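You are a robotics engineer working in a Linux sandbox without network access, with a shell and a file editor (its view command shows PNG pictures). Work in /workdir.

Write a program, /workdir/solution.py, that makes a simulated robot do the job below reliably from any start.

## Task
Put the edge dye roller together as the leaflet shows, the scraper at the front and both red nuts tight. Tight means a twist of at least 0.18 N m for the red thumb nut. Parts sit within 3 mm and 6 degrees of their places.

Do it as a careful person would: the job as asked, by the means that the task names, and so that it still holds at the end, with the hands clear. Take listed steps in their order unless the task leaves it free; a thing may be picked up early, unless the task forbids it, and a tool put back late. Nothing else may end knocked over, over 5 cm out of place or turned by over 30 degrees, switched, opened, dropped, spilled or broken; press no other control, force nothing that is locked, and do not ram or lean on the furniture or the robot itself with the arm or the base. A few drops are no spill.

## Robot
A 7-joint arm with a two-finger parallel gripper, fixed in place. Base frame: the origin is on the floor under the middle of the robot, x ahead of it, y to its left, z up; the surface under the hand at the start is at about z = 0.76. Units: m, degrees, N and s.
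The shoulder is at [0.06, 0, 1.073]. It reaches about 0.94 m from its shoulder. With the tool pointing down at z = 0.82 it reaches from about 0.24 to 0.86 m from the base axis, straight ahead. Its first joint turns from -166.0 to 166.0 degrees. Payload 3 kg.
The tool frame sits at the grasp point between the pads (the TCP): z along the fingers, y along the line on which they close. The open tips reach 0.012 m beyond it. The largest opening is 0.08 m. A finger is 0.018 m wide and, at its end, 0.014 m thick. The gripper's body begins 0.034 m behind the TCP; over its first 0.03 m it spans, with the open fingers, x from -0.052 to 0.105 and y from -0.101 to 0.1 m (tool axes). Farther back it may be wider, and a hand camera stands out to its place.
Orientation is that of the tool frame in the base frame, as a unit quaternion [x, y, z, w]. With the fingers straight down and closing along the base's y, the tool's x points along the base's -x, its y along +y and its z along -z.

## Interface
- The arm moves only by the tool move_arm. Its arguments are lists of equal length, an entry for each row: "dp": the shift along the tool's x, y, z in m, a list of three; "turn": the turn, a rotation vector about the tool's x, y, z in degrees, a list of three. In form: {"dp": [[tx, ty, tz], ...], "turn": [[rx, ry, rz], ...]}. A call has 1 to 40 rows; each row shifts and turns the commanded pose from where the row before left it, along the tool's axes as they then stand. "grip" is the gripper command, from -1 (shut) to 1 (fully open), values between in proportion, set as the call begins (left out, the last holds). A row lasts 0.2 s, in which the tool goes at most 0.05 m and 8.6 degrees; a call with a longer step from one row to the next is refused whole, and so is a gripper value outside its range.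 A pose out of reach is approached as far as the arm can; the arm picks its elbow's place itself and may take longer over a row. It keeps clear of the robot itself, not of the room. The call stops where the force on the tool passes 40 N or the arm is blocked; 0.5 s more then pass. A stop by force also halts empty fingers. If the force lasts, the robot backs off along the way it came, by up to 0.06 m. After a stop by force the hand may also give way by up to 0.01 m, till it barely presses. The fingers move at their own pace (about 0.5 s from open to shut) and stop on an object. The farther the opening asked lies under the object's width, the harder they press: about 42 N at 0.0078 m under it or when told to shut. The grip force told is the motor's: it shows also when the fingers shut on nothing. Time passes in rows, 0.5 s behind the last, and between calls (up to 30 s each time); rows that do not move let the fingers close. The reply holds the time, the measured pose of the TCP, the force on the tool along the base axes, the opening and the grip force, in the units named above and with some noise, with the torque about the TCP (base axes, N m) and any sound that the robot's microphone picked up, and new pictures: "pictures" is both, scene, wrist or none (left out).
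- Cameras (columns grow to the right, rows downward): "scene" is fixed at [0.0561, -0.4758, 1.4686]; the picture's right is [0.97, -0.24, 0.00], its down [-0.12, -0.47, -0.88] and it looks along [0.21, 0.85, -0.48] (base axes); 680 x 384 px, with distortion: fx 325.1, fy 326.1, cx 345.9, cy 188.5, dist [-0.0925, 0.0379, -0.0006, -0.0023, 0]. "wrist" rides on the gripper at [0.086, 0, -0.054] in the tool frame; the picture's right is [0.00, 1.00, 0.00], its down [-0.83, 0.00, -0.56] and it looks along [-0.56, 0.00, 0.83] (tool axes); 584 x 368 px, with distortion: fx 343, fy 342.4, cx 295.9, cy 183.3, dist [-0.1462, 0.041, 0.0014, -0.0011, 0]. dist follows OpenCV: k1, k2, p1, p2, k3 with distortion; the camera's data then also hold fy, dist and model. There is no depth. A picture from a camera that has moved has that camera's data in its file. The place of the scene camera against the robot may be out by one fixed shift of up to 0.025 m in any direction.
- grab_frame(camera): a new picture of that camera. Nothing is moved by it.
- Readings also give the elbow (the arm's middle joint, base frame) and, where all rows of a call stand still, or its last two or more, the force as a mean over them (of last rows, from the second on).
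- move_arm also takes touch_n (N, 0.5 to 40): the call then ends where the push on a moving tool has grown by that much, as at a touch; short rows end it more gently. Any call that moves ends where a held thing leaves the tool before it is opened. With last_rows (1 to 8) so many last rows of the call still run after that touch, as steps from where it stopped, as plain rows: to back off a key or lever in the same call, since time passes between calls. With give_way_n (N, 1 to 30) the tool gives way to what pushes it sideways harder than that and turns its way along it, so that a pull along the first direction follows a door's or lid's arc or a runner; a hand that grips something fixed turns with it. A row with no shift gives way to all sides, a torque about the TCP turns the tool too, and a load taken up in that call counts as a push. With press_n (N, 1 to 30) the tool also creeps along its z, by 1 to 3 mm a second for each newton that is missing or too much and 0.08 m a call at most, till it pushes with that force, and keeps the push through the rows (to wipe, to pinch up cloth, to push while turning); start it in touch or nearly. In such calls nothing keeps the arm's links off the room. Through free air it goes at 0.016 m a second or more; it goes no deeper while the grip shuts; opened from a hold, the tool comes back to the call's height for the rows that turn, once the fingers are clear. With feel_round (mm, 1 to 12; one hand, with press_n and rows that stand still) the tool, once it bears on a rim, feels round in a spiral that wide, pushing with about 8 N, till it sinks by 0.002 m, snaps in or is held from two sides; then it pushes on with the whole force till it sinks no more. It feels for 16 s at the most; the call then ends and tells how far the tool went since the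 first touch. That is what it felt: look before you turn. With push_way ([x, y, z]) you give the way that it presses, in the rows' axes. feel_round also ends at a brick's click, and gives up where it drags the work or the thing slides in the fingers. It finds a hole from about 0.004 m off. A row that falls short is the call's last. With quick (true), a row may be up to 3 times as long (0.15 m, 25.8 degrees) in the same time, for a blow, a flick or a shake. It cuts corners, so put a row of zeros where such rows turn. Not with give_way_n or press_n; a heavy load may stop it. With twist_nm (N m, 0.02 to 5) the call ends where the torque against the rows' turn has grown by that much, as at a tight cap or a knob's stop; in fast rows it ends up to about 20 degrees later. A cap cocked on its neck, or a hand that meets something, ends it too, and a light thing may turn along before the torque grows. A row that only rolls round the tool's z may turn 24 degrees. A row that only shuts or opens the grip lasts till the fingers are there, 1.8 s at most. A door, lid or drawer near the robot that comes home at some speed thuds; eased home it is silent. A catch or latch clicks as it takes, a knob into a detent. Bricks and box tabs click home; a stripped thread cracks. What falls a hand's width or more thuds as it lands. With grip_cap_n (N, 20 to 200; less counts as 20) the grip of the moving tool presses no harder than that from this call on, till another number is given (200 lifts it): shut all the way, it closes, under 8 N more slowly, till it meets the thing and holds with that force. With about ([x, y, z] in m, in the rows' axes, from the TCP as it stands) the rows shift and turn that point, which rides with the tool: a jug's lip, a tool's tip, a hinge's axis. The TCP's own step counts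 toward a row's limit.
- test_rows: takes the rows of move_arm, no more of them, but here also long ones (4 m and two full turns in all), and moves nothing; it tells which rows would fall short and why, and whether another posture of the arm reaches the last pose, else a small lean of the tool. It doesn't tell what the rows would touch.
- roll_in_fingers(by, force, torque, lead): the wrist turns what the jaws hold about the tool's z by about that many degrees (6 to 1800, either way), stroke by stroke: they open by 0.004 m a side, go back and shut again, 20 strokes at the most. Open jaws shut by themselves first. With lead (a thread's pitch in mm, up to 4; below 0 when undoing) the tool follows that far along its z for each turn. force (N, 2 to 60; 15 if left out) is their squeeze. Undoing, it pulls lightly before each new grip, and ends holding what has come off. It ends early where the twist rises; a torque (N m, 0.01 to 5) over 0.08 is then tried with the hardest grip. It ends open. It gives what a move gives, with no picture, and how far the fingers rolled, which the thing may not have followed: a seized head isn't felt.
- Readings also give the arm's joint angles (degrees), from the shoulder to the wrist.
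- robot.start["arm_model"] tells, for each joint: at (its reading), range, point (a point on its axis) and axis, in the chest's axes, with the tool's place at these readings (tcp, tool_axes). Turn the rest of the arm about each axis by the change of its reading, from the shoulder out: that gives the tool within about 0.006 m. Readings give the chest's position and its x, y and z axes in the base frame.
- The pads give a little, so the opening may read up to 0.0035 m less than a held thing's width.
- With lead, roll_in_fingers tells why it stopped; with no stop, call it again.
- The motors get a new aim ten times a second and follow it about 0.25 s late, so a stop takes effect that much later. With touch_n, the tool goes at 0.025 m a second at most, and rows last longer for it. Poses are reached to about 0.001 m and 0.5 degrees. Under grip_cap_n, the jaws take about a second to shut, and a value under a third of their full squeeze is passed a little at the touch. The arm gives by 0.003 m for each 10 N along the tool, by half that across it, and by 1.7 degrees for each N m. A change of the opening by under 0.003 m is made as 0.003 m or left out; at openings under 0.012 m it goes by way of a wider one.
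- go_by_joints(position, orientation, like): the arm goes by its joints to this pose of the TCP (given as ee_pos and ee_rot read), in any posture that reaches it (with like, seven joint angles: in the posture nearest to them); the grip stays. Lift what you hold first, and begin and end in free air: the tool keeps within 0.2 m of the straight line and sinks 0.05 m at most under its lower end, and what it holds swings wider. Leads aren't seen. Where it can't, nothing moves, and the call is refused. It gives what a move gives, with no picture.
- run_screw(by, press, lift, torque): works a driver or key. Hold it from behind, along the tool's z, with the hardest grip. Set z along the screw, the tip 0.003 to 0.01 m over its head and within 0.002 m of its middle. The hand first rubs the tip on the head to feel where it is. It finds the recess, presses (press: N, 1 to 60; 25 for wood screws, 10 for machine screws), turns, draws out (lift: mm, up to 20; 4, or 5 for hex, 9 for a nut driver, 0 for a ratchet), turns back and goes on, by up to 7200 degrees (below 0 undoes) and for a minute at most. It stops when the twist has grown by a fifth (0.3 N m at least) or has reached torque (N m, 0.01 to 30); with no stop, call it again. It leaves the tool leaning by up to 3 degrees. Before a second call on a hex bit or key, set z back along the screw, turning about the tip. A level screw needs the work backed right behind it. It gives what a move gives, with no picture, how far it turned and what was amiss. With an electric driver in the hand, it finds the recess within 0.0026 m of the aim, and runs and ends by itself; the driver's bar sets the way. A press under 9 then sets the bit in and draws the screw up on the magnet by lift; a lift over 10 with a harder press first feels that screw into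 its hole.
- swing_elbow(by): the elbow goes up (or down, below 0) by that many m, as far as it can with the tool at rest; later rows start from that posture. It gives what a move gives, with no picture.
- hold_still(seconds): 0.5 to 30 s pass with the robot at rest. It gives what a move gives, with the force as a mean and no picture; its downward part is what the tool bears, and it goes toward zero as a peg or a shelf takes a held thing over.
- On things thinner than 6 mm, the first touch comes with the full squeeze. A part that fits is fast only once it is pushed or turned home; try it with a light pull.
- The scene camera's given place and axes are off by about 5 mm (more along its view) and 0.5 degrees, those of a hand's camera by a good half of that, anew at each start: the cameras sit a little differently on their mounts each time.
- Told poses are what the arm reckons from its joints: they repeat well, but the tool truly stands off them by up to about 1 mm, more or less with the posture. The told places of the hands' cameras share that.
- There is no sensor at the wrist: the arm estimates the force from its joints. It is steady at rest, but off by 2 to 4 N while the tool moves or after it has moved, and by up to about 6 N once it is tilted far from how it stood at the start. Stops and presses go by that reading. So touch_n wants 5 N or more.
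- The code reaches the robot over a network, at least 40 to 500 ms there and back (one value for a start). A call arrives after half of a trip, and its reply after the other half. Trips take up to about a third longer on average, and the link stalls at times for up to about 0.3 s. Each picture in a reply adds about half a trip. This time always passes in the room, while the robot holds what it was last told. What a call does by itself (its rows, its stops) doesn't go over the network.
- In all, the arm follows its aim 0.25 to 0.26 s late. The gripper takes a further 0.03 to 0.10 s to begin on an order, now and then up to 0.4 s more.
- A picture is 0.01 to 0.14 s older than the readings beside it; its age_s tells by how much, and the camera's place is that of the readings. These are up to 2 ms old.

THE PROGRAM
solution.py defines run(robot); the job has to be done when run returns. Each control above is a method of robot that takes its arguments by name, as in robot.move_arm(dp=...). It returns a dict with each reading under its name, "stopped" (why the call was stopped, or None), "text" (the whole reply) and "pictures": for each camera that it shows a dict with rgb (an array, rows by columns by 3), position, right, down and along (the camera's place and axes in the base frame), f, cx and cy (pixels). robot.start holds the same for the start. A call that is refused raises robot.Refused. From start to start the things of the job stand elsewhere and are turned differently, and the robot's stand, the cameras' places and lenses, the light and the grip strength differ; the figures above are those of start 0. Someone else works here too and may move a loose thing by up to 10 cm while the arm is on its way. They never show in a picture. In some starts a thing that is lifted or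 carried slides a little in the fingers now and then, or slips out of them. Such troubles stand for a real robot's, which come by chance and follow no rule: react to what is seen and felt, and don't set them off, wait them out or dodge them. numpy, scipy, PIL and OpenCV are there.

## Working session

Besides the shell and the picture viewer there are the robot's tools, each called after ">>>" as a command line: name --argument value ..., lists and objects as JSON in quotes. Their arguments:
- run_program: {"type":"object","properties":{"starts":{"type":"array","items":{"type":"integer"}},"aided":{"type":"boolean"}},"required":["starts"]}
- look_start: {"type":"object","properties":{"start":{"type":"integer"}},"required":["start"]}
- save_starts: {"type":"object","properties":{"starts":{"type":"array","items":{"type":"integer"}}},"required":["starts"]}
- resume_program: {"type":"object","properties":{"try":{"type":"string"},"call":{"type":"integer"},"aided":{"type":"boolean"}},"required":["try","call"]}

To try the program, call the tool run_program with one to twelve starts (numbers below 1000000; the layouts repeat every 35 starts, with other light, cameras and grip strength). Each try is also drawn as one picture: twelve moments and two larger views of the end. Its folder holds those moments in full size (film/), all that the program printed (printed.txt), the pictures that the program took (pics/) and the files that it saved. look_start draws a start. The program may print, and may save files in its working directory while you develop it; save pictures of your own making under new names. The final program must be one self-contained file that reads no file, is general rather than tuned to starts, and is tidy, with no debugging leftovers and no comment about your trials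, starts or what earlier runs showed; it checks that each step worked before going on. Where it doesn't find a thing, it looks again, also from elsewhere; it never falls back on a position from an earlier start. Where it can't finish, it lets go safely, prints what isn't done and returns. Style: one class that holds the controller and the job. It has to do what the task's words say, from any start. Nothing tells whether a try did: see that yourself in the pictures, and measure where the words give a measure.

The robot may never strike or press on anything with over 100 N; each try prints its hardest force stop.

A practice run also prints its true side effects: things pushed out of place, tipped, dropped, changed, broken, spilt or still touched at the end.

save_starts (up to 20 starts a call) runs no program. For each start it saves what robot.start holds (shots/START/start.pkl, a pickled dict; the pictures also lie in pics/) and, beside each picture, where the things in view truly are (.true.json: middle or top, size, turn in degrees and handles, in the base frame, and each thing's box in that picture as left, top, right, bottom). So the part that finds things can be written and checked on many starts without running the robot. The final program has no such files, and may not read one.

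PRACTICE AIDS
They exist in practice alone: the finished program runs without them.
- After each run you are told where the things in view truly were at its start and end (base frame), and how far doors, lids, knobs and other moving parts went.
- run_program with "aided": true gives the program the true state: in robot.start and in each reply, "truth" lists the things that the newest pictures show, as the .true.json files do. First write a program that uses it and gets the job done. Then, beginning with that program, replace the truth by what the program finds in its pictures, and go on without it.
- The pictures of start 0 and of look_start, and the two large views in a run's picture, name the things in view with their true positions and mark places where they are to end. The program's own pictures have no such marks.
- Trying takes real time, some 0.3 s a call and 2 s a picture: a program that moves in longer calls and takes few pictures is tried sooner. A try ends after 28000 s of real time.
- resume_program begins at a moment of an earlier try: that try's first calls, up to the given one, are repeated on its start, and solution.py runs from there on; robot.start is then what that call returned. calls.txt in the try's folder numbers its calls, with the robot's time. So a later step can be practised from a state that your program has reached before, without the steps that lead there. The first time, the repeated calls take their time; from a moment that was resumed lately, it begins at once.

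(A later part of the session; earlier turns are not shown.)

```bash
cd /workdir; cat src/a_geometry.py src/b_parts.py
```

```text
from itertools import product
from types import SimpleNamespace as Record

import cv2
import numpy as np
from scipy.spatial.transform import Rotation

X, Y, Z = np.eye(3)


# ---------------------------------------------------------------- poses

def shift(x=0.0, y=0.0, z=0.0):
    pose = np.eye(4)
    pose[:3, 3] = x, y, z
    return pose


def spin(axis, degrees):
    pose = np.eye(4)
    pose[:3, :3] = Rotation.from_rotvec(np.radians(degrees) * np.asarray(axis, float)).as_matrix()
    return pose


def spin_about(point, axis, degrees):
    return shift(*point) @ spin(axis, degrees) @ shift(*-np.asarray(point, float))


def inverse(pose):
    back = np.eye(4)
    back[:3, :3] = pose[:3, :3].T
    back[:3, 3] = -pose[:3, :3].T @ pose[:3, 3]
    return back


def place(pose, points):
    return np.asarray(points, float) @ pose[:3, :3].T + pose[:3, 3]


def unit(vector):
    return vector / np.maximum(np.linalg.norm(vector, axis=-1, keepdims=True), 1e-9)


def turn_of(matrix):
    """The rotation vector, in degrees."""
    return np.degrees(Rotation.from_matrix(matrix[:3, :3]).as_rotvec())


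def offset(first, second):
    """Shift and turn that lead from one pose to another, along the outer axes."""
    return np.r_[second[:3, 3] - first[:3, 3], turn_of(second[:3, :3] @ first[:3, :3].T)]


def nudged(pose, step):
    """The pose after a shift and a turn about its origin, along the outer axes."""
    new = spin(step[3:], 1.0) @ pose
    new[:3, 3] = pose[:3, 3] + step[:3]
    return new


def angle_between(a, b):
    return np.degrees(np.arccos(np.clip(unit(a) @ unit(b), -1, 1)))


def wrap(degrees):
    return (degrees + 180.0) % 360.0 - 180.0


# ---------------------------------------------------------------- shapes

def box(x0, x1, y0, y1, z0, z1):
    """A solid as one row: middle, half sizes, and which axes are round."""
    low, high = np.array([x0, y0, z0], float), np.array([x1, y1, z1], float)
    return np.r_[(low + high) / 2, abs(high - low) / 2, 0, 0, 0]


def post(x, y, radius, z0, z1):
    return np.array([x, y, (z0 + z1) / 2, radius, radius, abs(z1 - z0) / 2, 1, 1, 0])


def axle(radius, x0, x1):
    return np.array([(x0 + x1) / 2, 0, 0, abs(x1 - x0) / 2, radius, radius, 0, 1, 1])


def distance(solids, points):
    """Signed distance from each point to the nearest solid."""
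    if not len(solids):
        return np.full(len(points), 1e6)
    half, bent = solids[:, 3:6], solids[:, 6:]
    away = abs(points[:, None] - solids[:, :3])
    radial = np.sqrt((away * away * bent).sum(2, keepdims=True))
    gap = np.where(bent > 0, radial, away) - half
    outside = np.sqrt((np.maximum(gap, 0) ** 2 * (1 - bent / 2)).sum(2))
    return (outside + np.minimum(gap.max(2), 0)).min(1)


def blocked(solids, points, eye, grow):
    """Whether a solid, grown by so much, lies between each point and the eye."""
    half, bent = solids[:, 3:6] + grow, solids[:, 6:]
    start = points[:, None] - solids[:, :3]
    ray = (eye - points)[:, None]
    ray = np.where(abs(ray) < 1e-6, 1e-6, ray)
    one, two = (-half - start) / ray, (half - start) / ray
    enter, leave = np.minimum(one, two).max(2), np.maximum(one, two).min(2)
    a = np.maximum((ray * ray * bent).sum(2), 1e-9)
    b = (ray * start * bent).sum(2)
    c = (start * start * bent).sum(2) - (half * bent).max(1) ** 2
    square = b * b - a * c
    root = np.sqrt(np.maximum(square, 0))
    is_round = bent.any(1)
    enter = np.where(is_round, np.maximum(enter, (-b - root) / a), enter)
    leave = np.where(is_round, np.minimum(leave, (-b + root) / a), leave)
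    return ((np.maximum(enter, 0) < np.minimum(leave, 1)) & (~is_round | (square > 0))).any(1)


def spread(half, step):
    count = max(1, int(round(2 * half / step)))
    return (np.arange(count) + 0.5) / count * 2 - 1


def rims(solid, step):
    """Points along the edges of one solid: place, direction and the two faces' normals."""
    middle, half, bent = solid[:3], solid[3:6], solid[6:]
    rows = []
    for k in range(3):
        along, u, v = np.roll(np.eye(3), -k, axis=0)
        if not bent.any():
            for i, j, s in product((-1, 1), (-1, 1), spread(half[k], step)):
                rows.append([middle + half * (s * along + i * u + j * v), along, i * u, j * v])
        elif not bent[k]:
            for i, s in product((-1, 1), np.pi * spread(max(np.pi * (half @ u), 6 * step), step)):
                out = np.cos(s) * u + np.sin(s) * v
                rows.append([middle + half * (i * along + out), np.cross(along, out), i * along, out])
    return rows


def skin(solid, step):
    """Points all over the surface of one solid."""
    middle, half, bent = solid[:3], solid[3:6], solid[6:]
    grid = np.array(list(product(*[np.linspace(-1, 1, int(np.ceil(2 * h / step)) + 1) for h in half])))
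    grid = grid[abs(grid).max(1) > 0.999]
    if bent.any():
        scale = abs(grid * bent).max(1) / np.maximum(np.linalg.norm(grid * bent, axis=1), 1e-9)
        grid = np.where(bent > 0, grid * scale[:, None], grid)
    return middle + half * grid


def shape(solids, holes=(), blunt=(), step=2.0):
    """A body made of solids, with its sharp edges (none inside the blunt zones) and its skin."""
    solids, holes, blunt = (np.reshape(s, (-1, 9)) for s in (solids, holes, blunt))
    rows = np.array([row for solid in [*solids, *holes] for row in rims(solid, step)])
    filled = 0
    for i, j in product((-0.2, 0.2), repeat=2):
        probe = rows[:, 0] + i * rows[:, 2] + j * rows[:, 3]
        filled = filled + ((distance(solids, probe) < 0) & (distance(holes, probe) > 0))
    rows = rows[(filled % 2 == 1) & (distance(blunt, rows[:, 0]) > 0)]
    rows = rows[np.sort(np.unique(np.round(rows[:, 0], 1), axis=0, return_index=True)[1])]
    points = np.vstack([skin(solid, 2 * step) for solid in solids])
    points = points[distance(solids, points) > -0.1]
    middle = (points.min(0) + points.max(0)) / 2
    return Record(solids=solids, blunt=blunt, edges=rows[:, 0], ways=rows[:, 1], skin=points, step=step,
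                  middle=middle, radius=np.linalg.norm(points - middle, axis=1).max())


def outline(form, eye):
    """The edges of a shape together with the flanks of its round solids, as seen from the eye."""
    points, ways = [form.edges], [form.ways]
    for solid in form.solids[form.solids[:, 6:].any(1)]:
        middle, half, bent = solid[:3], solid[3:6], solid[6:]
        along, radius, toward = 1 - bent, (half * bent).max(), (eye - middle) * bent
        if np.linalg.norm(toward) > 1.5 * radius:
            cos = radius / np.linalg.norm(toward)
            run = spread(half @ along, form.step)[:, None] * half * along
            for side in (-1, 1):
                out = cos * unit(toward) + side * np.sqrt(1 - cos * cos) * np.cross(along, unit(toward))
                flank = middle + radius * out + run
                flank = flank[distance(form.blunt, flank) > 0]
                points.append(flank)
                ways.append(np.tile(along, (len(flank), 1)))
    return np.vstack(points), np.vstack(ways)


# ---------------------------------------------------------------- the kit (mm)

SIDES = (-1, 1)
BASE = shape([box(-74.2, 74.2, -54.3, 54.3, 0, 19.3), box(-72, 72, -52, 52, 19, 19.8),
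              *[box(-32.5, 32.5, 39 * s, 42.4 * s, 19.8, 24.6) for s in SIDES],
              *[box(29.2 * s, 32.5 * s, -39, 39, 19.8, 24.6) for s in SIDES],
              *[post(42 * s, 20, 2.85, 19.8, 81.5) for s in SIDES], *[post(42 * s, 20, 2, 80, 82.3) for s in SIDES],
              *[post(42 * s, -20, 2.4, 19.8, 39.5) for s in SIDES], *[post(42 * s, -20, 2, 39, 40.1) for s in SIDES]],
             blunt=[box(-80, 80, -60, 60, -1, 4), box(-50, 50, 10, 30, 80, 82), box(-50, 50, -30, -10, 38, 39.8),
                    *[box(70 * s, 73 * s, -53, 53, 18, 21) for s in SIDES],
                    *[box(-73, 73, 50 * s, 53 * s, 18, 21) for s in SIDES]], step=2.5)
TANK = shape([box(-28, 28, -38, 38, 1.5, 3.5), box(-26.5, 26.5, -36.5, 36.5, 0, 2),
              *[box(25 * s, 28 * s, -38, 38, 3, 30) for s in SIDES],
              *[box(-25, 25, 35 * s, 38 * s, 3, 30) for s in SIDES],
              *[box(20.2 * s, 25 * s, y - 0.8, y + 0.8, 3, 30) for s in SIDES for y in (-28.5, -21.7)]],
             blunt=[box(-24.5, 24.5, -33, -18, 0, 27), box(-27, 27, -37, 37, -1, 2)])
SCRAPER = shape([box(-24, 24, -1.5, 1.5, 0, 38)])
BLOCK = shape([box(-6.9, 6.9, -29.9, 29.9, 0, 33), *[box(-6.9, 6.9, 3.5 * s, 29.9 * s, 32, 43.8) for s in SIDES]],
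              holes=[post(0, 20 * s, 3.45, 0, 43.8) for s in SIDES], blunt=[box(-8, 8, -6, 6, 40, 45)])
ROLLER = shape([axle(21.85, -8, 8), axle(4.95, -32.2, 32.2), axle(2.85, -50, 50)])
PLATE = shape([*[box(10.3 * s, 54.9 * s, -30, 30, 0, 3.9) for s in SIDES],
               *[box(-11, 11, 22.4 * s, 30 * s, 0, 3.9) for s in SIDES], box(12.4, 23.4, -29.8, 29.8, 3, 15.7)],
              holes=[post(42 * s, 20, 3.6, 0, 3.9) for s in SIDES])
NUT = shape([post(0, 0, 13.8, 14.1, 24.9), post(0, 0, 6.8, 0, 15)], holes=[post(0, 0, 3.1, 0, 24.9)], step=1.5)


# In the base's frame: x along the board, y away from the lettered front, z up from the board's top.
BOARD = box(-310, 310, -135, 75, -9, 0)
BENCH_TOP = -9.0
TRAVEL_HEIGHT = 160.0
BENCH_HEIGHT = 760.0
CHEST = np.array([0, 0, 1.073])
HOLDERS = shape([*[box(-288, -232, -90 + 2 * s, -90 + 7 * s, 0, 12) for s in SIDES],
                 *[box(170 + 36 * i, 170 + 44 * i, -85 + 3.5 * j, -85 + 12 * j, 0, 28) for i in SIDES for j in SIDES],
                 *[box(170 + 36 * i, 170 + 44 * i, -90, -80, 0, 22) for i in SIDES]])
ROOM = Record(middle=np.zeros(3), radius=2000.0, solids=np.array([
    BOARD, box(-900, 900, -175, 900, -60, BENCH_TOP),
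    box(-900, -90, 95, 900, BENCH_TOP, 50), box(-90, 900, 130, 900, BENCH_TOP, 28),
    box(340, 900, -110, 200, BENCH_TOP, 265)]))

# Colours as ranges of log red/green, log blue/green and log brightness, each less that of the board's wood.
USUAL_WOOD = np.array([0.05, -0.19, -0.45])
WOOD = [(-0.1, 0.14), (-0.16, 0.09), (-0.7, 0.6)]
GREEN = [(-0.8, -0.24), (-0.02, 0.25), (-1.1, 0.3)]


def resting(form, turn=np.eye(4), period=360):
    """A way to lie on a flat top, and the turn about the vertical after which it looks the same."""
    middle = place(turn, form.middle)
    return shift(-middle[0], -middle[1], -place(turn, form.skin)[:, 2].min()) @ turn, period


def grasps(axis, width, pivots, rank=0.0, back=3.0):
    """Tool poses in a part's frame that close along an axis, coming from all round it."""
    start = Y if abs(axis @ Z) > 0.5 else -Z
    found = []
    for pivot, side, lean in product(pivots, SIDES, range(0, 360, 8)):
        tool = np.eye(4)
        tool[:3, :3] = np.c_[np.cross(side * axis, start), side * axis, start]
        found.append(Record(tool=shift(*pivot) @ spin(axis, lean) @ tool @ shift(0, 0, -back), width=width, rank=rank))
    return found


def kind_of(name, form, colour, rests, holds, twins, seats, lead, coloured=None):
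    return Record(name=name, form=form, colour=colour, rests=rests, grasps=holds, twins=twins, seats=seats, lead=lead,
                  coloured=form.skin if coloured is None else coloured)


SAME, HALF_TURN = [np.eye(4)], [np.eye(4), spin(Z, 180)]
BASE_KIND = kind_of("base", BASE, GREEN, [resting(BASE)], [], SAME, [], 0)
KINDS = [
    kind_of("dye tank", TANK, [(-0.22, -0.02), (0.05, 0.26), (-0.85, 0.7)],
            [resting(TANK)],
            grasps(X, 56, product([0], (0, -12, 12), (27, 23)))
            + grasps(Y, 3, [(0, 36.5 * s, 25) for s in SIDES], 8)
            + grasps(X, 3, [(26.5 * s, 0, 25) for s in SIDES], 8),
            SAME, [shift(0, 0, 20)], 5),
    kind_of("scraper", SCRAPER, [(0.25, 1.1), (-1.3, -0.22), (-2.0, 0.4)],
            [resting(SCRAPER, period=180)],
            grasps(Y, 3, [(0, 0, 37.5)]) + grasps(Y, 3, [(13 * s, 0, 37.5) for s in SIDES], 3)
            + grasps(X, 48, [(0, 0, 37.5)], 10),
            HALF_TURN, [shift(0, -25.1, 23)], 27),
    kind_of("bearing block", BLOCK, [(-0.45, 0.05), (-0.06, 0.42), (-3.5, -0.6)],
            [resting(BLOCK, period=180), resting(BLOCK, spin(Y, 90))],
            grasps(X, 14, product([0], (-18, -13, 13, 18), (41, 43))) + grasps(Y, 60, [(0, 0, 38)], 4),
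            HALF_TURN, [shift(42 * s, 0, 20) for s in SIDES], 62),
    kind_of("roller", ROLLER, [(-0.02, 0.34), (-1.8, -0.25), (-1.4, 0.6)],
            [resting(ROLLER, period=180), resting(ROLLER, spin(Y, 22))],
            grasps(X, 16, [(0, 0, 0)], back=19.5),
            [half @ spin(X, a) for half in HALF_TURN for a in range(0, 360, 8)], [shift(0, 0, 56)], 11,
            ROLLER.skin[abs(ROLLER.skin[:, 0]) < 8.1]),
    kind_of("fence plate", PLATE, [(-0.25, -0.02), (0.09, 0.33), (-0.3, 1.0)],
            [resting(PLATE)],
            grasps(X, 11, product([17.9], (0, -14, 14), (14.7, 16, 17.5))) + grasps(Y, 60, [(17.9, 0, 12)], 6),
            SAME, [shift(0, 0, 64)], 18),
    kind_of("thumb nut", NUT, [(0.33, 1.6), (-0.2, 0.45), (-2.2, 0.5)],
            [resting(NUT, period=1)],
            [g for a in range(0, 180, 15) for g in grasps(spin(Z, a)[:3, 0], 27.6, [(0, 0, 20.5)])],
            [spin(Z, a) for a in range(0, 360, 15)], [shift(42 * s, 20, 68) for s in SIDES], 14)]


def finger_solids(width):
    gap = width / 2
    return np.array([solid for s in SIDES for solid in (
        box(-9, 9, s * gap, s * (gap + 14), -6, 12), box(-10, 10, s * (gap + 3), s * (gap + 21), -18, -6),
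        box(-11, 11, s * (gap + 3), s * (gap + 27), -34, -18))])


FINGER_SKIN = np.vstack([skin(solid, 4) for solid in finger_solids(0)[3:]])
PALM_SKIN = np.vstack([skin(box(-32, 32, -102, 102, -48, -34), 5), skin(box(-50, 32, -102, 102, -126, -48), 14),
                       skin(box(66, 106, -16, 16, -76, -34), 8), skin(post(0, 0, 60, -260, -126), 30)])


def hand_skin(width):
    finger = FINGER_SKIN + (0, width / 2, 0)
    return np.vstack([finger, finger * (1, -1, 1), PALM_SKIN])


def fingers_at(tool, width):
    return Record(pose=tool, form=Record(solids=finger_solids(width), middle=np.zeros(3), radius=width / 2 + 46))


def clearance(points, bodies, enough=20.0):
    """The least distance from the points to the bodies, counted up to what is enough."""
    least = enough
    for body in bodies:
        local = place(inverse(body.pose), points)
        local = local[np.linalg.norm(local - body.form.middle, axis=1) < body.form.radius + enough]
        if len(local):
            least = min(least, distance(body.form.solids, local).min())
    return least
```

```bash
cd /workdir; cat src/c_vision.py src/d_search.py
```

```text
# ---------------------------------------------------------------- pictures

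def make_view(picture, hand=()):
    """A picture freed of its lens distortion, with its camera's pose and the hand that shows in it."""
    rows, columns = picture["rgb"].shape[:2]
    focus, margin = picture["f"], np.array([40, 24])
    centre = np.array([picture["cx"], picture["cy"]])
    lens = np.array([[focus, 0, centre[0]], [0, picture.get("fy", focus), centre[1]], [0, 0, 1]])
    plain = np.array([[focus, 0, centre[0] + margin[0]], [0, focus, centre[1] + margin[1]], [0, 0, 1]])
    size = (int(columns + 2 * margin[0]), int(rows + 2 * margin[1]))
    u, v = cv2.initUndistortRectifyMap(lens, np.array(picture.get("dist", np.zeros(5)), float), None,
                                       plain, size, cv2.CV_32FC1)
    rgb = cv2.remap(picture["rgb"].astype(np.float32), u, v, cv2.INTER_CUBIC, borderMode=cv2.BORDER_REPLICATE)
    rgb = np.clip(rgb, 0, 255)
    told = shift(*1000 * np.asarray(picture["position"]))
    told[:3, :3] = Rotation.from_matrix(np.c_[picture["right"], picture["down"], picture["along"]]).as_matrix()
    valid = (u > 3) & (u < columns - 4) & (v > 3) & (v < rows - 4)
    return Record(rgb=rgb, tone=cv2.GaussianBlur(16 * np.sqrt(rgb + 8), (0, 0), 0.6), focus=focus,
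                  valid=valid.astype(np.float32), centre=centre + margin, told=told, pose=told, hand=hand)


def project(view, points):
    local = (points - view.pose[:3, 3]) @ view.pose[:3, :3]
    return view.centre + view.focus * local[..., :2] / np.maximum(local[..., 2:], 1.0)


def sample(image, pixels):
    """The image at pixels of any array shape; zero outside it."""
    flat = np.clip(pixels.reshape(-1, 2), -9, 9999).astype(np.float32)
    padded = np.vstack([flat, np.zeros((1024 - len(flat) % 1024, 2), np.float32)]).reshape(-1, 1024, 2)
    values = cv2.remap(image, padded, None, cv2.INTER_LINEAR)
    return values.reshape(-1, *image.shape[2:])[:len(flat)].reshape(*pixels.shape[:-1], *image.shape[2:])


def in_sight(view, points, bodies):
    """Which of the points lie in the picture with no body and no finger before them."""
    seen = sample(view.valid, project(view, points)) > 0.99
    eye = view.pose[:3, 3]
    for body, grow in [(b, -0.25) for b in bodies] + [(b, 1.0) for b in view.hand]:
        back = inverse(body.pose)
        local, local_eye = place(back, points), place(back, eye)
        ray, to_middle = local_eye - local, body.form.middle - local
        share = np.clip((to_middle * ray).sum(1) / (ray * ray).sum(1), 0, 1)
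        near = seen & (np.linalg.norm(to_middle - share[:, None] * ray, axis=1) < body.form.radius + 2)
        if near.any():
            seen[near] = ~blocked(body.form.solids, local[near], local_eye, grow)
    return seen


def visible_edges(view, body, others):
    points, ways = outline(body.form, place(inverse(body.pose), view.pose[:3, 3]))
    world = place(body.pose, points)
    across = np.linalg.norm(np.cross(unit(world - view.pose[:3, 3]), ways @ body.pose[:3, :3].T), axis=1)
    seen = in_sight(view, world, [body, *others]) & (across > 0.25)
    return points[seen], ways[seen]


def match_edges(view, body, others, reach):
    """For each visible edge point, the steps in the picture within so many pixels across that edge."""
    points, ways = visible_edges(view, body, others)
    pixels = project(view, place(body.pose, points))
    along = unit(project(view, place(body.pose, points + 0.5 * ways)) - pixels)
    normals = along[:, ::-1] * (-1, 1)
    steps = np.arange(-reach - 1.5, reach + 1.6, 0.5)
    grid = pixels[:, None] + steps[:, None] * normals[:, None]
    lanes = [sample(view.tone, grid + side * along[:, None]) for side in (-1.2, 0, 1.2)]
    profile = sum(lanes) / 3
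    slope = np.linalg.norm(profile[:, 2:] - profile[:, :-2], axis=2)
    askew = np.linalg.norm(lanes[2] - lanes[0], axis=2)[:, 2:-2] / 2.4
    before, peak, after = slope[:, :-2], slope[:, 1:-1], slope[:, 2:]
    where = steps[2:-2] + 0.25 * (before - after) / np.minimum(before - 2 * peak + after, -1e-6)
    strength = np.clip(peak - 1.5 * askew - 2.0, 0, None) * ((peak >= before) & (peak > after))
    best = np.argsort(-strength, axis=1)[:, :5]
    strength = np.take_along_axis(strength, best, 1)
    return Record(view=view, body=body, points=points, normals=normals, weights=strength / (strength + 8),
                  lines=(pixels * normals).sum(1)[:, None] + np.take_along_axis(where, best, 1))


def edge_errors(match, blur):
    """How far each edge point is from its likely step, the trust in that, and the pull of a shift on it."""
    view = match.view
    world = place(match.body.pose, match.points)
    pixels = project(view, world)
    gaps = match.lines - (pixels * match.normals).sum(1)[:, None]
    odds = match.weights * np.exp(-0.5 * np.minimum((gaps / blur) ** 2, 60))
    total = odds.sum(1) + 1e-12
    depth = (world - view.pose[:3, 3]) @ view.pose[:3, 2]
    pull = np.c_[view.focus * match.normals, -((pixels - view.centre) * match.normals).sum(1)]
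    return (odds * gaps).sum(1) / total, total / (total + 0.2), pull / depth[:, None] @ view.pose[:3, :3].T, world


def prior(pose, sigmas, axes=np.eye(3)):
    """A belief that a body is near a pose: three shifts and three turns along the given axes."""
    both = np.kron(np.eye(2), axes[:3, :3])
    return pose, both @ np.diag(1 / np.square(sigmas)) @ both.T


def fit(beliefs, views, others=(), reaches=(6, 3, 2), mount=None):
    """Move the bodies, and the camera on its mount if one is given, till their edges lie on the pictures'."""
    bodies = [body for body, _ in beliefs]
    size = 6 * len(bodies) + 6
    for reach in reaches:
        matches = [(k, match_edges(view, body, [b for b in [*bodies, *others] if b is not body], reach))
                   for view in views for k, body in enumerate(bodies)]
        for blur in np.geomspace(0.6 * reach, max(0.22 * reach, 0.5), 5):
            normal, right = np.zeros((size, size)), np.zeros(size)
            for k, match in matches:
                error, trust, pull, world = edge_errors(match, blur)
                rows = np.zeros((len(error), size))
                lever = np.radians(np.cross(world - match.body.pose[:3, 3], pull))
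                rows[:, 6 * k:6 * k + 6] = np.c_[pull, lever]
                if mount is not None:
                    camera, axes = match.view.pose, match.view.told[:3, :3]
                    rows[:, -6:] = -np.c_[pull @ axes, np.radians(np.cross(world - camera[:3, 3], pull)) @ axes]
                weighted = rows.T * trust / (1.0 + blur * blur)
                normal += weighted @ rows
                right += weighted @ error
            blocks = [(belief, body.pose) for body, belief in beliefs]
            blocks.append((prior(np.eye(4), (3, 3, 3, 0.4, 0.4, 0.4)), np.eye(4) if mount is None else mount))
            for k, ((expected, firmness), pose) in enumerate(blocks):
                normal[6 * k:6 * k + 6, 6 * k:6 * k + 6] += firmness
                right[6 * k:6 * k + 6] += firmness @ offset(pose, expected)
            step = np.linalg.solve(normal, right).reshape(-1, 6)
            for body, change in zip(bodies, step):
                body.pose = nudged(body.pose, change)
            if mount is not None:
                mount = nudged(mount, step[-1])
                for view in views:
                    view.pose = view.told @ mount
    return mount


def edge_share(body, views, others=(), blur=0.8):
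    """How well the pictures bear out the body's visible edges (0 to 1), and how many points were seen."""
    trust = np.concatenate([edge_errors(match_edges(view, body, others, 2), blur)[1] for view in views])
    return trust.sum() / (len(trust) + 5), len(trust)


def hues(rgb):
    red, green, blue = np.moveaxis(rgb + 4, -1, 0)
    return np.log(np.stack([red / green, blue / green, (red + green + blue) / 765], -1))


def wood_colour(view, base):
    """The colour of the board in this picture, against which all others are judged."""
    spots = place(base, [(x, y, 0) for x in range(-300, 301, 6) for y in range(-128, 70, 6)])
    colours = hues(sample(view.rgb, project(view, spots[in_sight(view, spots, [])])))
    colours = colours[likeness(colours - USUAL_WOOD, WOOD) > 0.5]
    return np.median(colours, 0) if len(colours) > 40 else USUAL_WOOD


def likeness(colours, ranges):
    low, high = np.transpose(ranges)
    inside = np.minimum(colours - low, high - colours) / (0.05, 0.05, 0.2)
    return np.clip(0.5 + inside, 0, 1).prod(-1).astype(np.float32)


def colour_map(view, ranges):
    return likeness(hues(cv2.GaussianBlur(view.rgb, (0, 0), 0.8)) - view.wood, ranges) * view.valid


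def grain_map(view):
    """The direction of the picture's edges as a doubled angle, spread over a few pixels."""
    du, dv = (cv2.Sobel(view.tone, cv2.CV_32F, *order, scale=0.25) for order in ((1, 0), (0, 1)))
    uu, vv, uv = (du * du).sum(2), (dv * dv).sum(2), (du * dv).sum(2)
    grain = np.dstack([vv - uu, -2 * uv]) / (uu + vv + 300)[..., None]
    return cv2.GaussianBlur(grain * view.valid[..., None], (0, 0), 1.8)


def thinned(points, count):
    return points[np.linspace(0, len(points) - 1, min(count, len(points))).astype(int)]


def top_features(form, rest, coloured):
    """Edges and coloured surface of a shape at rest, as seen from straight above."""
    eye = place(inverse(rest), 1e4 * Z + (1, 2, 0))
    points, ways = outline(form, eye)
    top = ~blocked(form.solids, points, eye, -0.25) & (abs(ways @ rest[2, :3]) < 0.6)
    points, ways = place(rest, points[top]), ways[top] @ rest[:3, :3].T
    under = np.linalg.norm(points[:, None, :2] - points[:, :2], axis=2) < 1.0
    top = ~(under & (points[:, 2] > points[:, 2:] + 2)).any(1)
    surface = place(rest, coloured[~blocked(form.solids, coloured, eye, -0.25)])
    surface = surface[np.linalg.norm(surface[:, None, :2] - points[:, :2], axis=2).min(1) > 1.2]
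    return thinned(points[top], 70), thinned(ways[top], 70), thinned(surface, 40)


def guesses(kind, views, spots, count):
    """The likeliest resting poses of a kind of part on the given spots, by colour and outline."""
    colours = [colour_map(view, kind.colour) for view in views]
    smooth = [cv2.blur(colour, (5, 5)) for colour in colours]
    grains = [grain_map(view) for view in views]
    found = []
    for rest, period in kind.rests:
        points, ways, surface = top_features(kind.form, rest, kind.coloured)
        middles = spots + (0, 0, surface[:, 2].mean())
        seen = np.array([in_sight(view, middles, []) for view in views])
        ring = 0.4 * np.ptp(surface[:, :2], axis=0).min() * np.array([X, Y, -X, -Y, 0 * X])
        tint = np.array([sample(s, project(v, middles[:, None] + ring)).mean(1) for v, s in zip(views, smooth)])
        tint = np.where(seen, tint, 1).min(0) * seen.any(0)
        chosen = np.flatnonzero(tint > 0.12)
        for yaw in np.arange(0, period, 7.5) if len(chosen) else ():
            turn = spin(Z, yaw)
            scores = np.ones((len(views), len(chosen)))
            for k, view in enumerate(views):
                here = spots[chosen][seen[k, chosen], None]
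                if len(here):
                    pixels = project(view, here + place(turn, points))
                    u, v = unit(project(view, here + place(turn, points + ways)) - pixels).transpose(2, 0, 1)
                    lined = (sample(grains[k], pixels) * np.dstack([u * u - v * v, 2 * u * v])).sum(2).mean(1)
                    tinted = sample(colours[k], project(view, here + place(turn, surface))).mean(1)
                    scores[k, seen[k, chosen]] = np.maximum(lined, 0) * tinted
            score = scores.prod(0) ** (1 / seen[:, chosen].sum(0))
            found += [(score[i], shift(*spots[chosen[i]]) @ turn @ rest) for i in np.argsort(-score)[:60]]
    poses = []
    for score, pose in sorted(found, key=lambda entry: -entry[0]):
        if len(poses) == count or score < 0.02:
            break
        if all(np.linalg.norm(offset(pose, other) / (9, 9, 9, 25, 25, 25)) > 1 for other in poses):
            poses.append(pose)
    return poses


def rough_base(view, bench):
    """Where a green slab lies in the middle of a long wooden board, facing the robot: (score, pose)."""
    green, wood = colour_map(view, GREEN), colour_map(view, WOOD)
    spots = np.array(list(product(np.arange(-1000, 1000, 8.0), np.arange(-1000, 1000, 8.0), [bench + 20])))
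    spots = spots[(abs(np.hypot(*spots[:, :2].T) - 650) < 350) & (sample(green, project(view, spots)) > 0.5)]
    slab = np.array([(x, y, 8) for x in (-64, -32, 0, 32, 64) for y in (-44, -15, 15, 44)])
    rim = np.array([(x * s, y, -11) for s in SIDES for x in (92, 140, 190, 240, 285) for y in (-115, -70, -20, 30, 58)])
    rim = np.vstack([rim, [(x, y, -11) for x in (-50, 0, 50) for y in (-115, -85)]])
    best = (0.0, None)
    for yaw in range(0, 360, 5):
        turn = spin(Z, yaw)
        here = spots[spots @ turn[:3, 1] > 0]
        if len(here):
            score = sample(green, project(view, here[:, None] + place(turn, slab))).mean(1) ** 2
            score *= sample(wood, project(view, here[:, None] + place(turn, rim))).mean(1)
            if score.max() > best[0]:
                best = (score.max(), shift(*here[score.argmax()] - 11 * Z) @ turn)
    return best
```

```bash
cd /workdir; cat src/e_robot.py src/z_run.py tools/dev.py
```

```text
# ---------------------------------------------------------------- the controller and the job

class DyeRollerJob:
    """Finds the kit on its board and puts it together in the leaflet's order."""

    def __init__(self, robot):
        self.robot = robot
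        self.read(robot.start)
        model = robot.start["arm_model"]
        joints = 1000 * (np.array(model["point"]) + robot.start.get("chest position", CHEST))
        tip = 1000 * (np.array(model["tcp"]) + robot.start.get("chest position", CHEST))
        self.shoulder = joints[1]
        self.upper_arm, self.forearm = (np.linalg.norm(joints[3] - joints[k]) for k in (1, 5))
        self.forearm_dip = angle_between(joints[5] - joints[3], np.array(model["axis"][4]))
        self.hand_length = (tip - joints[5]) @ model["axis"][6]
        self.wrist_offset = np.linalg.norm(np.cross(tip - joints[5], model["axis"][6]))
        self.roll_range = model["range"][6]
        self.camera_on_tool = inverse(self.tool) @ make_view(robot.start["pictures"]["wrist"]).told
        self.camera_samples = 1
        self.mount = np.eye(4)
        self.base = None
        self.fixtures = []
        self.parts = []
        self.held = None

    # ------------------------------------------------------------ moving

    def read(self, reply):
        self.reply = reply
        self.tool = shift(*1000 * np.array(reply["ee_pos"]))
        self.tool[:3, :3] = Rotation.from_quat(reply["ee_rot"]).as_matrix()
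        self.width = 1000 * reply["gripper_width"]
        self.force = np.array(reply["wrist_force"])
        return reply["stopped"]

    def posture(self, tool):
        """Spare reach in mm, the last joint's angle, and how far the wrist's joints are from their limits."""
        down = tool[:3, 2]
        link = flange = tool[:3, 3] - self.hand_length * down - self.shoulder
        for _ in range(4):
            out = unit(link - (link @ down) * down)
            wrist = flange - self.wrist_offset * out
            span = np.linalg.norm(wrist)
            bend = np.arccos(min(1, (self.forearm ** 2 + span ** 2 - self.upper_arm ** 2) / (2 * self.forearm * span)))
            dip, side = bend + np.radians(self.forearm_dip), unit(np.array([-wrist[1], wrist[0], 0]))
            link = (np.cos(dip) * wrist + np.sin(dip) * (side[[1, 2, 0]] * wrist[[2, 0, 1]]
                                                         - side[[2, 0, 1]] * wrist[[1, 2, 0]])) / span
        low, high = self.roll_range
        middle = (low + high) / 2
        roll = middle + wrap(np.degrees(np.arctan2(out @ tool[:3, 1], -out @ tool[:3, 0])) - middle)
        pitch, swivel = angle_between(link, down), angle_between(np.cross(out, down), side)
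        free = min(roll - low, high - roll, pitch - 10, 170 - pitch, 135 - swivel, (span - 300) / 3)
        return self.upper_arm + self.forearm - span, roll, free

    def reaches(self, tool, spare=2.5, free=10):
        posture = self.posture(tool)
        return posture[0] >= spare and posture[2] >= free

    def glide(self, start, end, step=45.0):
        """Poses along a straight line, rolling the way round that the last joint allows."""
        hinge = np.cross(start[:3, 2], end[:3, 2])
        swing = unit(hinge) * angle_between(start[:3, 2], end[:3, 2])
        twist = turn_of(inverse(spin(swing, 1) @ start) @ end)[2]
        bearings = [np.degrees(np.arctan2(*(pose[:3, 3] - self.shoulder)[1::-1])) for pose in (start, end)]
        expected = self.posture(end)[1] - self.posture(start)[1] - wrap(bearings[1] - bearings[0])
        twist += 360 * round((expected - twist) / 360)
        way = end[:3, 3] - start[:3, 3]
        count = int(np.ceil(max(np.linalg.norm(way) / step, np.hypot(np.linalg.norm(swing), twist) / 8.2, 1)))
        return [nudged(start, t * np.r_[way, swing]) @ spin(Z, t * twist) for t in np.arange(1, count + 1) / count]

    def follow(self, poses, **options):
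        """Run the tool through the poses; tell why it stopped, if it did."""
        before = self.tool
        for first in range(0, len(poses), 40):
            steps = []
            for pose in poses[first:first + 40]:
                steps.append(inverse(before) @ pose)
                before = pose
            stopped = self.read(self.robot.move_arm(dp=[(s[:3, 3] / 1000).tolist() for s in steps],
                                                    turn=[turn_of(s).tolist() for s in steps], **options))
            if stopped:
                log("   stopped:", stopped, self.force)
                return stopped
        return None

    def go(self, target, step=45.0, **options):
        return self.follow(self.glide(self.tool, target, step), **options)

    def settle(self, target, within=0.3, tries=5):
        """Work the tool through its joints' dead band onto the target."""
        for _ in range(tries):
            error = offset(self.tool, target)
            if np.linalg.norm(error[:3]) < within and np.linalg.norm(error[3:]) < 1.2 * within:
                break
            self.follow([nudged(self.tool, 0.7 * error), nudged(self.tool, 0.7 * error)])

    def set_fingers(self, width):
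        for _ in range(2):
            self.follow([self.tool], grip=float(np.clip(width / 40 - 1, -1, 1)))
            if width <= 0 or abs(self.width - width) < 3.5:
                break

    def obstacles(self, *but):
        return [body for body in self.fixtures + self.parts if all(body is not other for other in but)]

    def room_along(self, poses, width, *but):
        """The least clearance of the hand, and of what it holds, over the poses."""
        points = hand_skin(width)
        if self.held:
            points = np.vstack([points, place(self.held.in_hand, self.held.form.skin)])
        bodies = self.obstacles(self.held, *but)
        return min(clearance(place(pose, points), bodies) for pose in poses)

    def route(self, target):
        """A clear way to the target: straight, over the top, or by way of the board's front."""
        if self.base is None:
            return self.glide(self.tool, target)
        height = self.base.pose[2, 3] + TRAVEL_HEIGHT
        up, over = (nudged(pose, np.r_[0, 0, max(0, height - pose[2, 3]), 0, 0, 0]) for pose in (self.tool, target))
        porch = place(self.base.pose, (0, -110, TRAVEL_HEIGHT + 20))
        turning = [nudged(pose, np.r_[porch - pose[:3, 3], 0, 0, 0]) for pose in (up, over)]
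        needed = min(12, self.room_along([self.tool, target], self.width) - 1.5)
        for stops in ([up, over, target], [up, *turning, over, target]):
            poses = [self.tool]
            for stop in stops:
                if np.linalg.norm(offset(poses[-1], stop)) > 0.05 or stop is target:
                    poses += self.glide(poses[-1], stop, 30.0 if self.held else 45.0)
            if all(self.reaches(pose, 0.5, 2) for pose in poses[1:]) and self.room_along(poses, self.width) >= needed:
                return poses[1:]
        return None

    def travel(self, target, poses=None):
        poses = poses or self.route(target)
        if poses is None:
            raise RuntimeError("no clear way for the hand")
        stopped = self.follow(poses)
        if stopped or np.linalg.norm(offset(self.tool, target)) > 8:
            raise RuntimeError(f"the hand did not get there ({stopped})")

    # ------------------------------------------------------------ looking

    def snap(self):
        """A picture from the hand's camera, taken at rest."""
        self.follow([self.tool], pictures="wrist")
        view = make_view(self.reply["pictures"]["wrist"])
        self.camera_samples += 1
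        self.camera_on_tool = nudged(self.camera_on_tool,
                                     offset(self.camera_on_tool, inverse(self.tool) @ view.told) / self.camera_samples)
        view.pose = view.told @ self.mount
        view.tool = view.told @ inverse(self.camera_on_tool)
        view.hand = [fingers_at(view.tool, self.width)]
        view.wood = USUAL_WOOD if self.base is None else wood_colour(view, self.base.pose)
        return view

    def look_at(self, target, span, toward=-Z, along=None):
        """A picture of the target from about that far and that direction, its long side along a given line."""
        outward = unit((target - self.shoulder) * (1, 1, 0))
        roll_now = self.posture(self.tool)[1]
        options = []
        for lean, roll in product((0, 10, 20, 30, 45), range(0, 360, 15)):
            axis = unit(unit(toward) + np.tan(np.radians(lean)) * outward)
            camera = shift(*target - span * axis)
            right = unit(np.cross(axis, outward))
            camera[:3, :3] = np.c_[right, np.cross(axis, right), axis]
            camera = camera @ spin(Z, roll)
            tool = camera @ inverse(self.camera_on_tool)
            spare, roll_then, free = self.posture(tool)
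            if spare > 10 and free > 18:
                askew = 0 if along is None else 90 - abs(90 - angle_between(camera[:3, 0], along))
                sideways = abs(tool[2, 1]) * 15
                options.append((lean + 0.6 * angle_between(tool[:3, 2], -Z) + 0.5 * askew + sideways
                                + 0.03 * abs(roll_then - roll_now), tool))
        for _, tool in sorted(options, key=lambda option: option[0])[:30]:
            poses = self.room_along([tool], self.width) >= 15 and self.route(tool)
            if poses:
                self.travel(tool, poses)
                return self.snap()
        raise RuntimeError("no place to look from")

    def on_base(self, x, y, z):
        return place(self.base.pose, (x, y, z))

    def find_base(self):
        """Find the base in the first pictures, or else by looking round, and measure it."""
        views = [make_view(picture) for picture in self.robot.start["pictures"].values()]
        for heading in (30, -10, 70, -50, 110, -90, None):
            for view in views:
                view.wood = USUAL_WOOD
            score, rough = max((rough_base(view, BENCH_HEIGHT) for view in views), key=lambda found: found[0])
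            if score > 0.3 and self.measure_base(rough):
                return
            if heading is not None:
                self.go(shift(0, 0, max(0, 1120 - self.tool[2, 3])) @ self.tool)
                self.travel(spin(Z, heading) @ shift(500, 0, 1120) @ spin(Y, 174))
                views = [self.snap(), make_view(self.robot.grab_frame(camera="scene")["pictures"]["scene"])]
        raise RuntimeError("the base was not found")

    def measure_base(self, rough):
        """Fit the base, and with it the camera's true place on the hand, in pictures from several sides."""
        view = self.look_at(rough[:3, 3], 420, -Z + 0.3 * rough[:3, 1], rough[:3, 0])
        score, rough = rough_base(view, BENCH_HEIGHT)
        if score < 0.3:
            return False
        view.wood = wood_colour(view, rough)
        spots = place(rough, list(product(range(-27, 28, 3), range(-27, 28, 3), [0])))
        found = [Record(form=BASE, pose=pose) for pose in guesses(BASE_KIND, [view], spots, 6)
                 if pose[:3, 1] @ rough[:3, 1] > 0.8]
        for body in found:
            fit([(body, prior(body.pose, (6, 6, 4, 0.2, 0.2, 4)))], [view])
        if not found:
            return False
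        self.base = max(found, key=lambda body: edge_share(body, [view])[0])
        self.fixtures = [self.base] + [Record(form=form, pose=self.base.pose) for form in (HOLDERS, ROOM)]
        views, axes = [view], self.base.pose[:3, :3]
        for toward in ((0, 0.8, -1), (0.6, 0.2, -1), (0, 0, -1), (-0.6, 0.2, -1)):
            views.append(self.look_at(self.on_base(0, 0, 30), 230, axes @ toward))
        for reaches in ((12, 8, 5), (4, 3, 2, 2)):
            level = shift(*self.base.pose[:3, 3]) @ spin(Z, turn_of(self.base.pose)[2])
            self.mount = fit([(self.base, prior(level, (6, 6, 4, 0.02, 0.02, 3)))], views, (), reaches, self.mount)
        for body in self.fixtures:
            body.pose = self.base.pose
        share = edge_share(self.base, views[1:])[0]
        log("base", self.base.pose[:3, 3], turn_of(self.base.pose), "mount", offset(np.eye(4), self.mount), share)
        if share < 0.4:
            self.base, self.fixtures, self.mount = None, [], np.eye(4)
        return self.base is not None

    def survey_views(self):
        axes = self.base.pose[:3, :3]
        return [self.look_at(self.on_base(x, -40, 0), 310, axes @ (lean, 0.15, -1), axes[:, 0])
                for x, lean in ((-270, 0.1), (-150, -0.2), (40, 0), (210, 0))]


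    def run(self):
        self.find_base()
        self.survey_views()
        import pickle
        pickle.dump(dict(base=self.base.pose, mount=self.mount, cam=self.camera_on_tool), open("cal.pkl", "wb"))


def log(*a):
    np.set_printoptions(suppress=True, precision=2, linewidth=200)
    print(*a)


def run(robot):
    DyeRollerJob(robot).run()
import sys,json,glob,pickle,os
sys.path.insert(0,'/workdir')
src=''.join(open(f).read() for f in sorted(glob.glob('/workdir/src/*.py')))
exec(compile(src,'all','exec'))
np.set_printoptions(suppress=True,precision=2,linewidth=200)
def loadpic(f):
    d=json.load(open(f[:-4]+'.json')); d['rgb']=cv2.imread(f)[:,:,::-1].copy(); return d
CAM0=shift(86,0,-55); CAM0[:3,:3]=np.c_[[0,1,0],[-.8267,0,-.5626],[-.5626,0,.8267]]
def loadview(f,width=80):
    v=make_view(loadpic(f)); v.name=f
    if 'wrist' in f: v.hand=[fingers_at(v.told@inverse(CAM0),width)]
    return v
def overlay(v,bodies,others=(),s=2,crop=None):
    im=cv2.resize(v.rgb[:,:,::-1],None,fx=s,fy=s,interpolation=cv2.INTER_CUBIC); im=(255*(np.clip(im,0,255)/255)**.8).astype(np.uint8).copy()
    for b in bodies:
        m=match_edges(v,b,[o for o in [*bodies,*others] if o is not b],2); e,t,_,w=edge_errors(m,.8)
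        for p,tt in zip(project(v,w),t):
            cv2.circle(im,tuple(int(x) for x in np.round(((p+.5)*s-.5)*8)),6,(0,255,0) if tt>.4 else (0,0,255),-1,cv2.LINE_AA,3)
    if crop is not None:
        c=project(v,crop[0]); im=cv2.getRectSubPix(im,crop[1],tuple(float(x) for x in c*s))
    return im[::-1,::-1].copy()
def grid(L,cols):
    L=list(L)
    while len(L)%cols: L.append(L[0]*0)
    return np.vstack([np.hstack(L[i:i+cols]) for i in range(0,len(L),cols)])
FORMS={'dye tank':('tank',TANK,15),'orange scraper':('scraper',SCRAPER,19),'bearing block':('block',BLOCK,22),'brass roller':('roller',ROLLER,0),'fence plate':('plate',PLATE,8),'red thumb nut':('nut',NUT,12.5)}
def truth(s):
    th={}
    for c in ('scene','wrist'):
        for t in json.load(open(f'/workdir/shots/{s%35}/pics/000_{c}.true.json'))['things']: th[(t['name'],tuple(t['centre']))]=t
    T=list(th.values()); sc=[t for t in T if t['name']=='orange scraper'][0]
    base=shift(*(np.array(sc['centre'])*1000-[0,0,19]))@spin(Z,sc['yaw'])@shift(260,90,0)
    B=[Record(name=FORMS[t['name']][0],form=FORMS[t['name']][1],tilt=t['tilt'],pose=shift(*np.array(t['centre'])*1000)@spin(Z,t['yaw'])@shift(0,0,-FORMS[t['name']][2])) for t in T if t['name'] in FORMS]
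    return base,B
```

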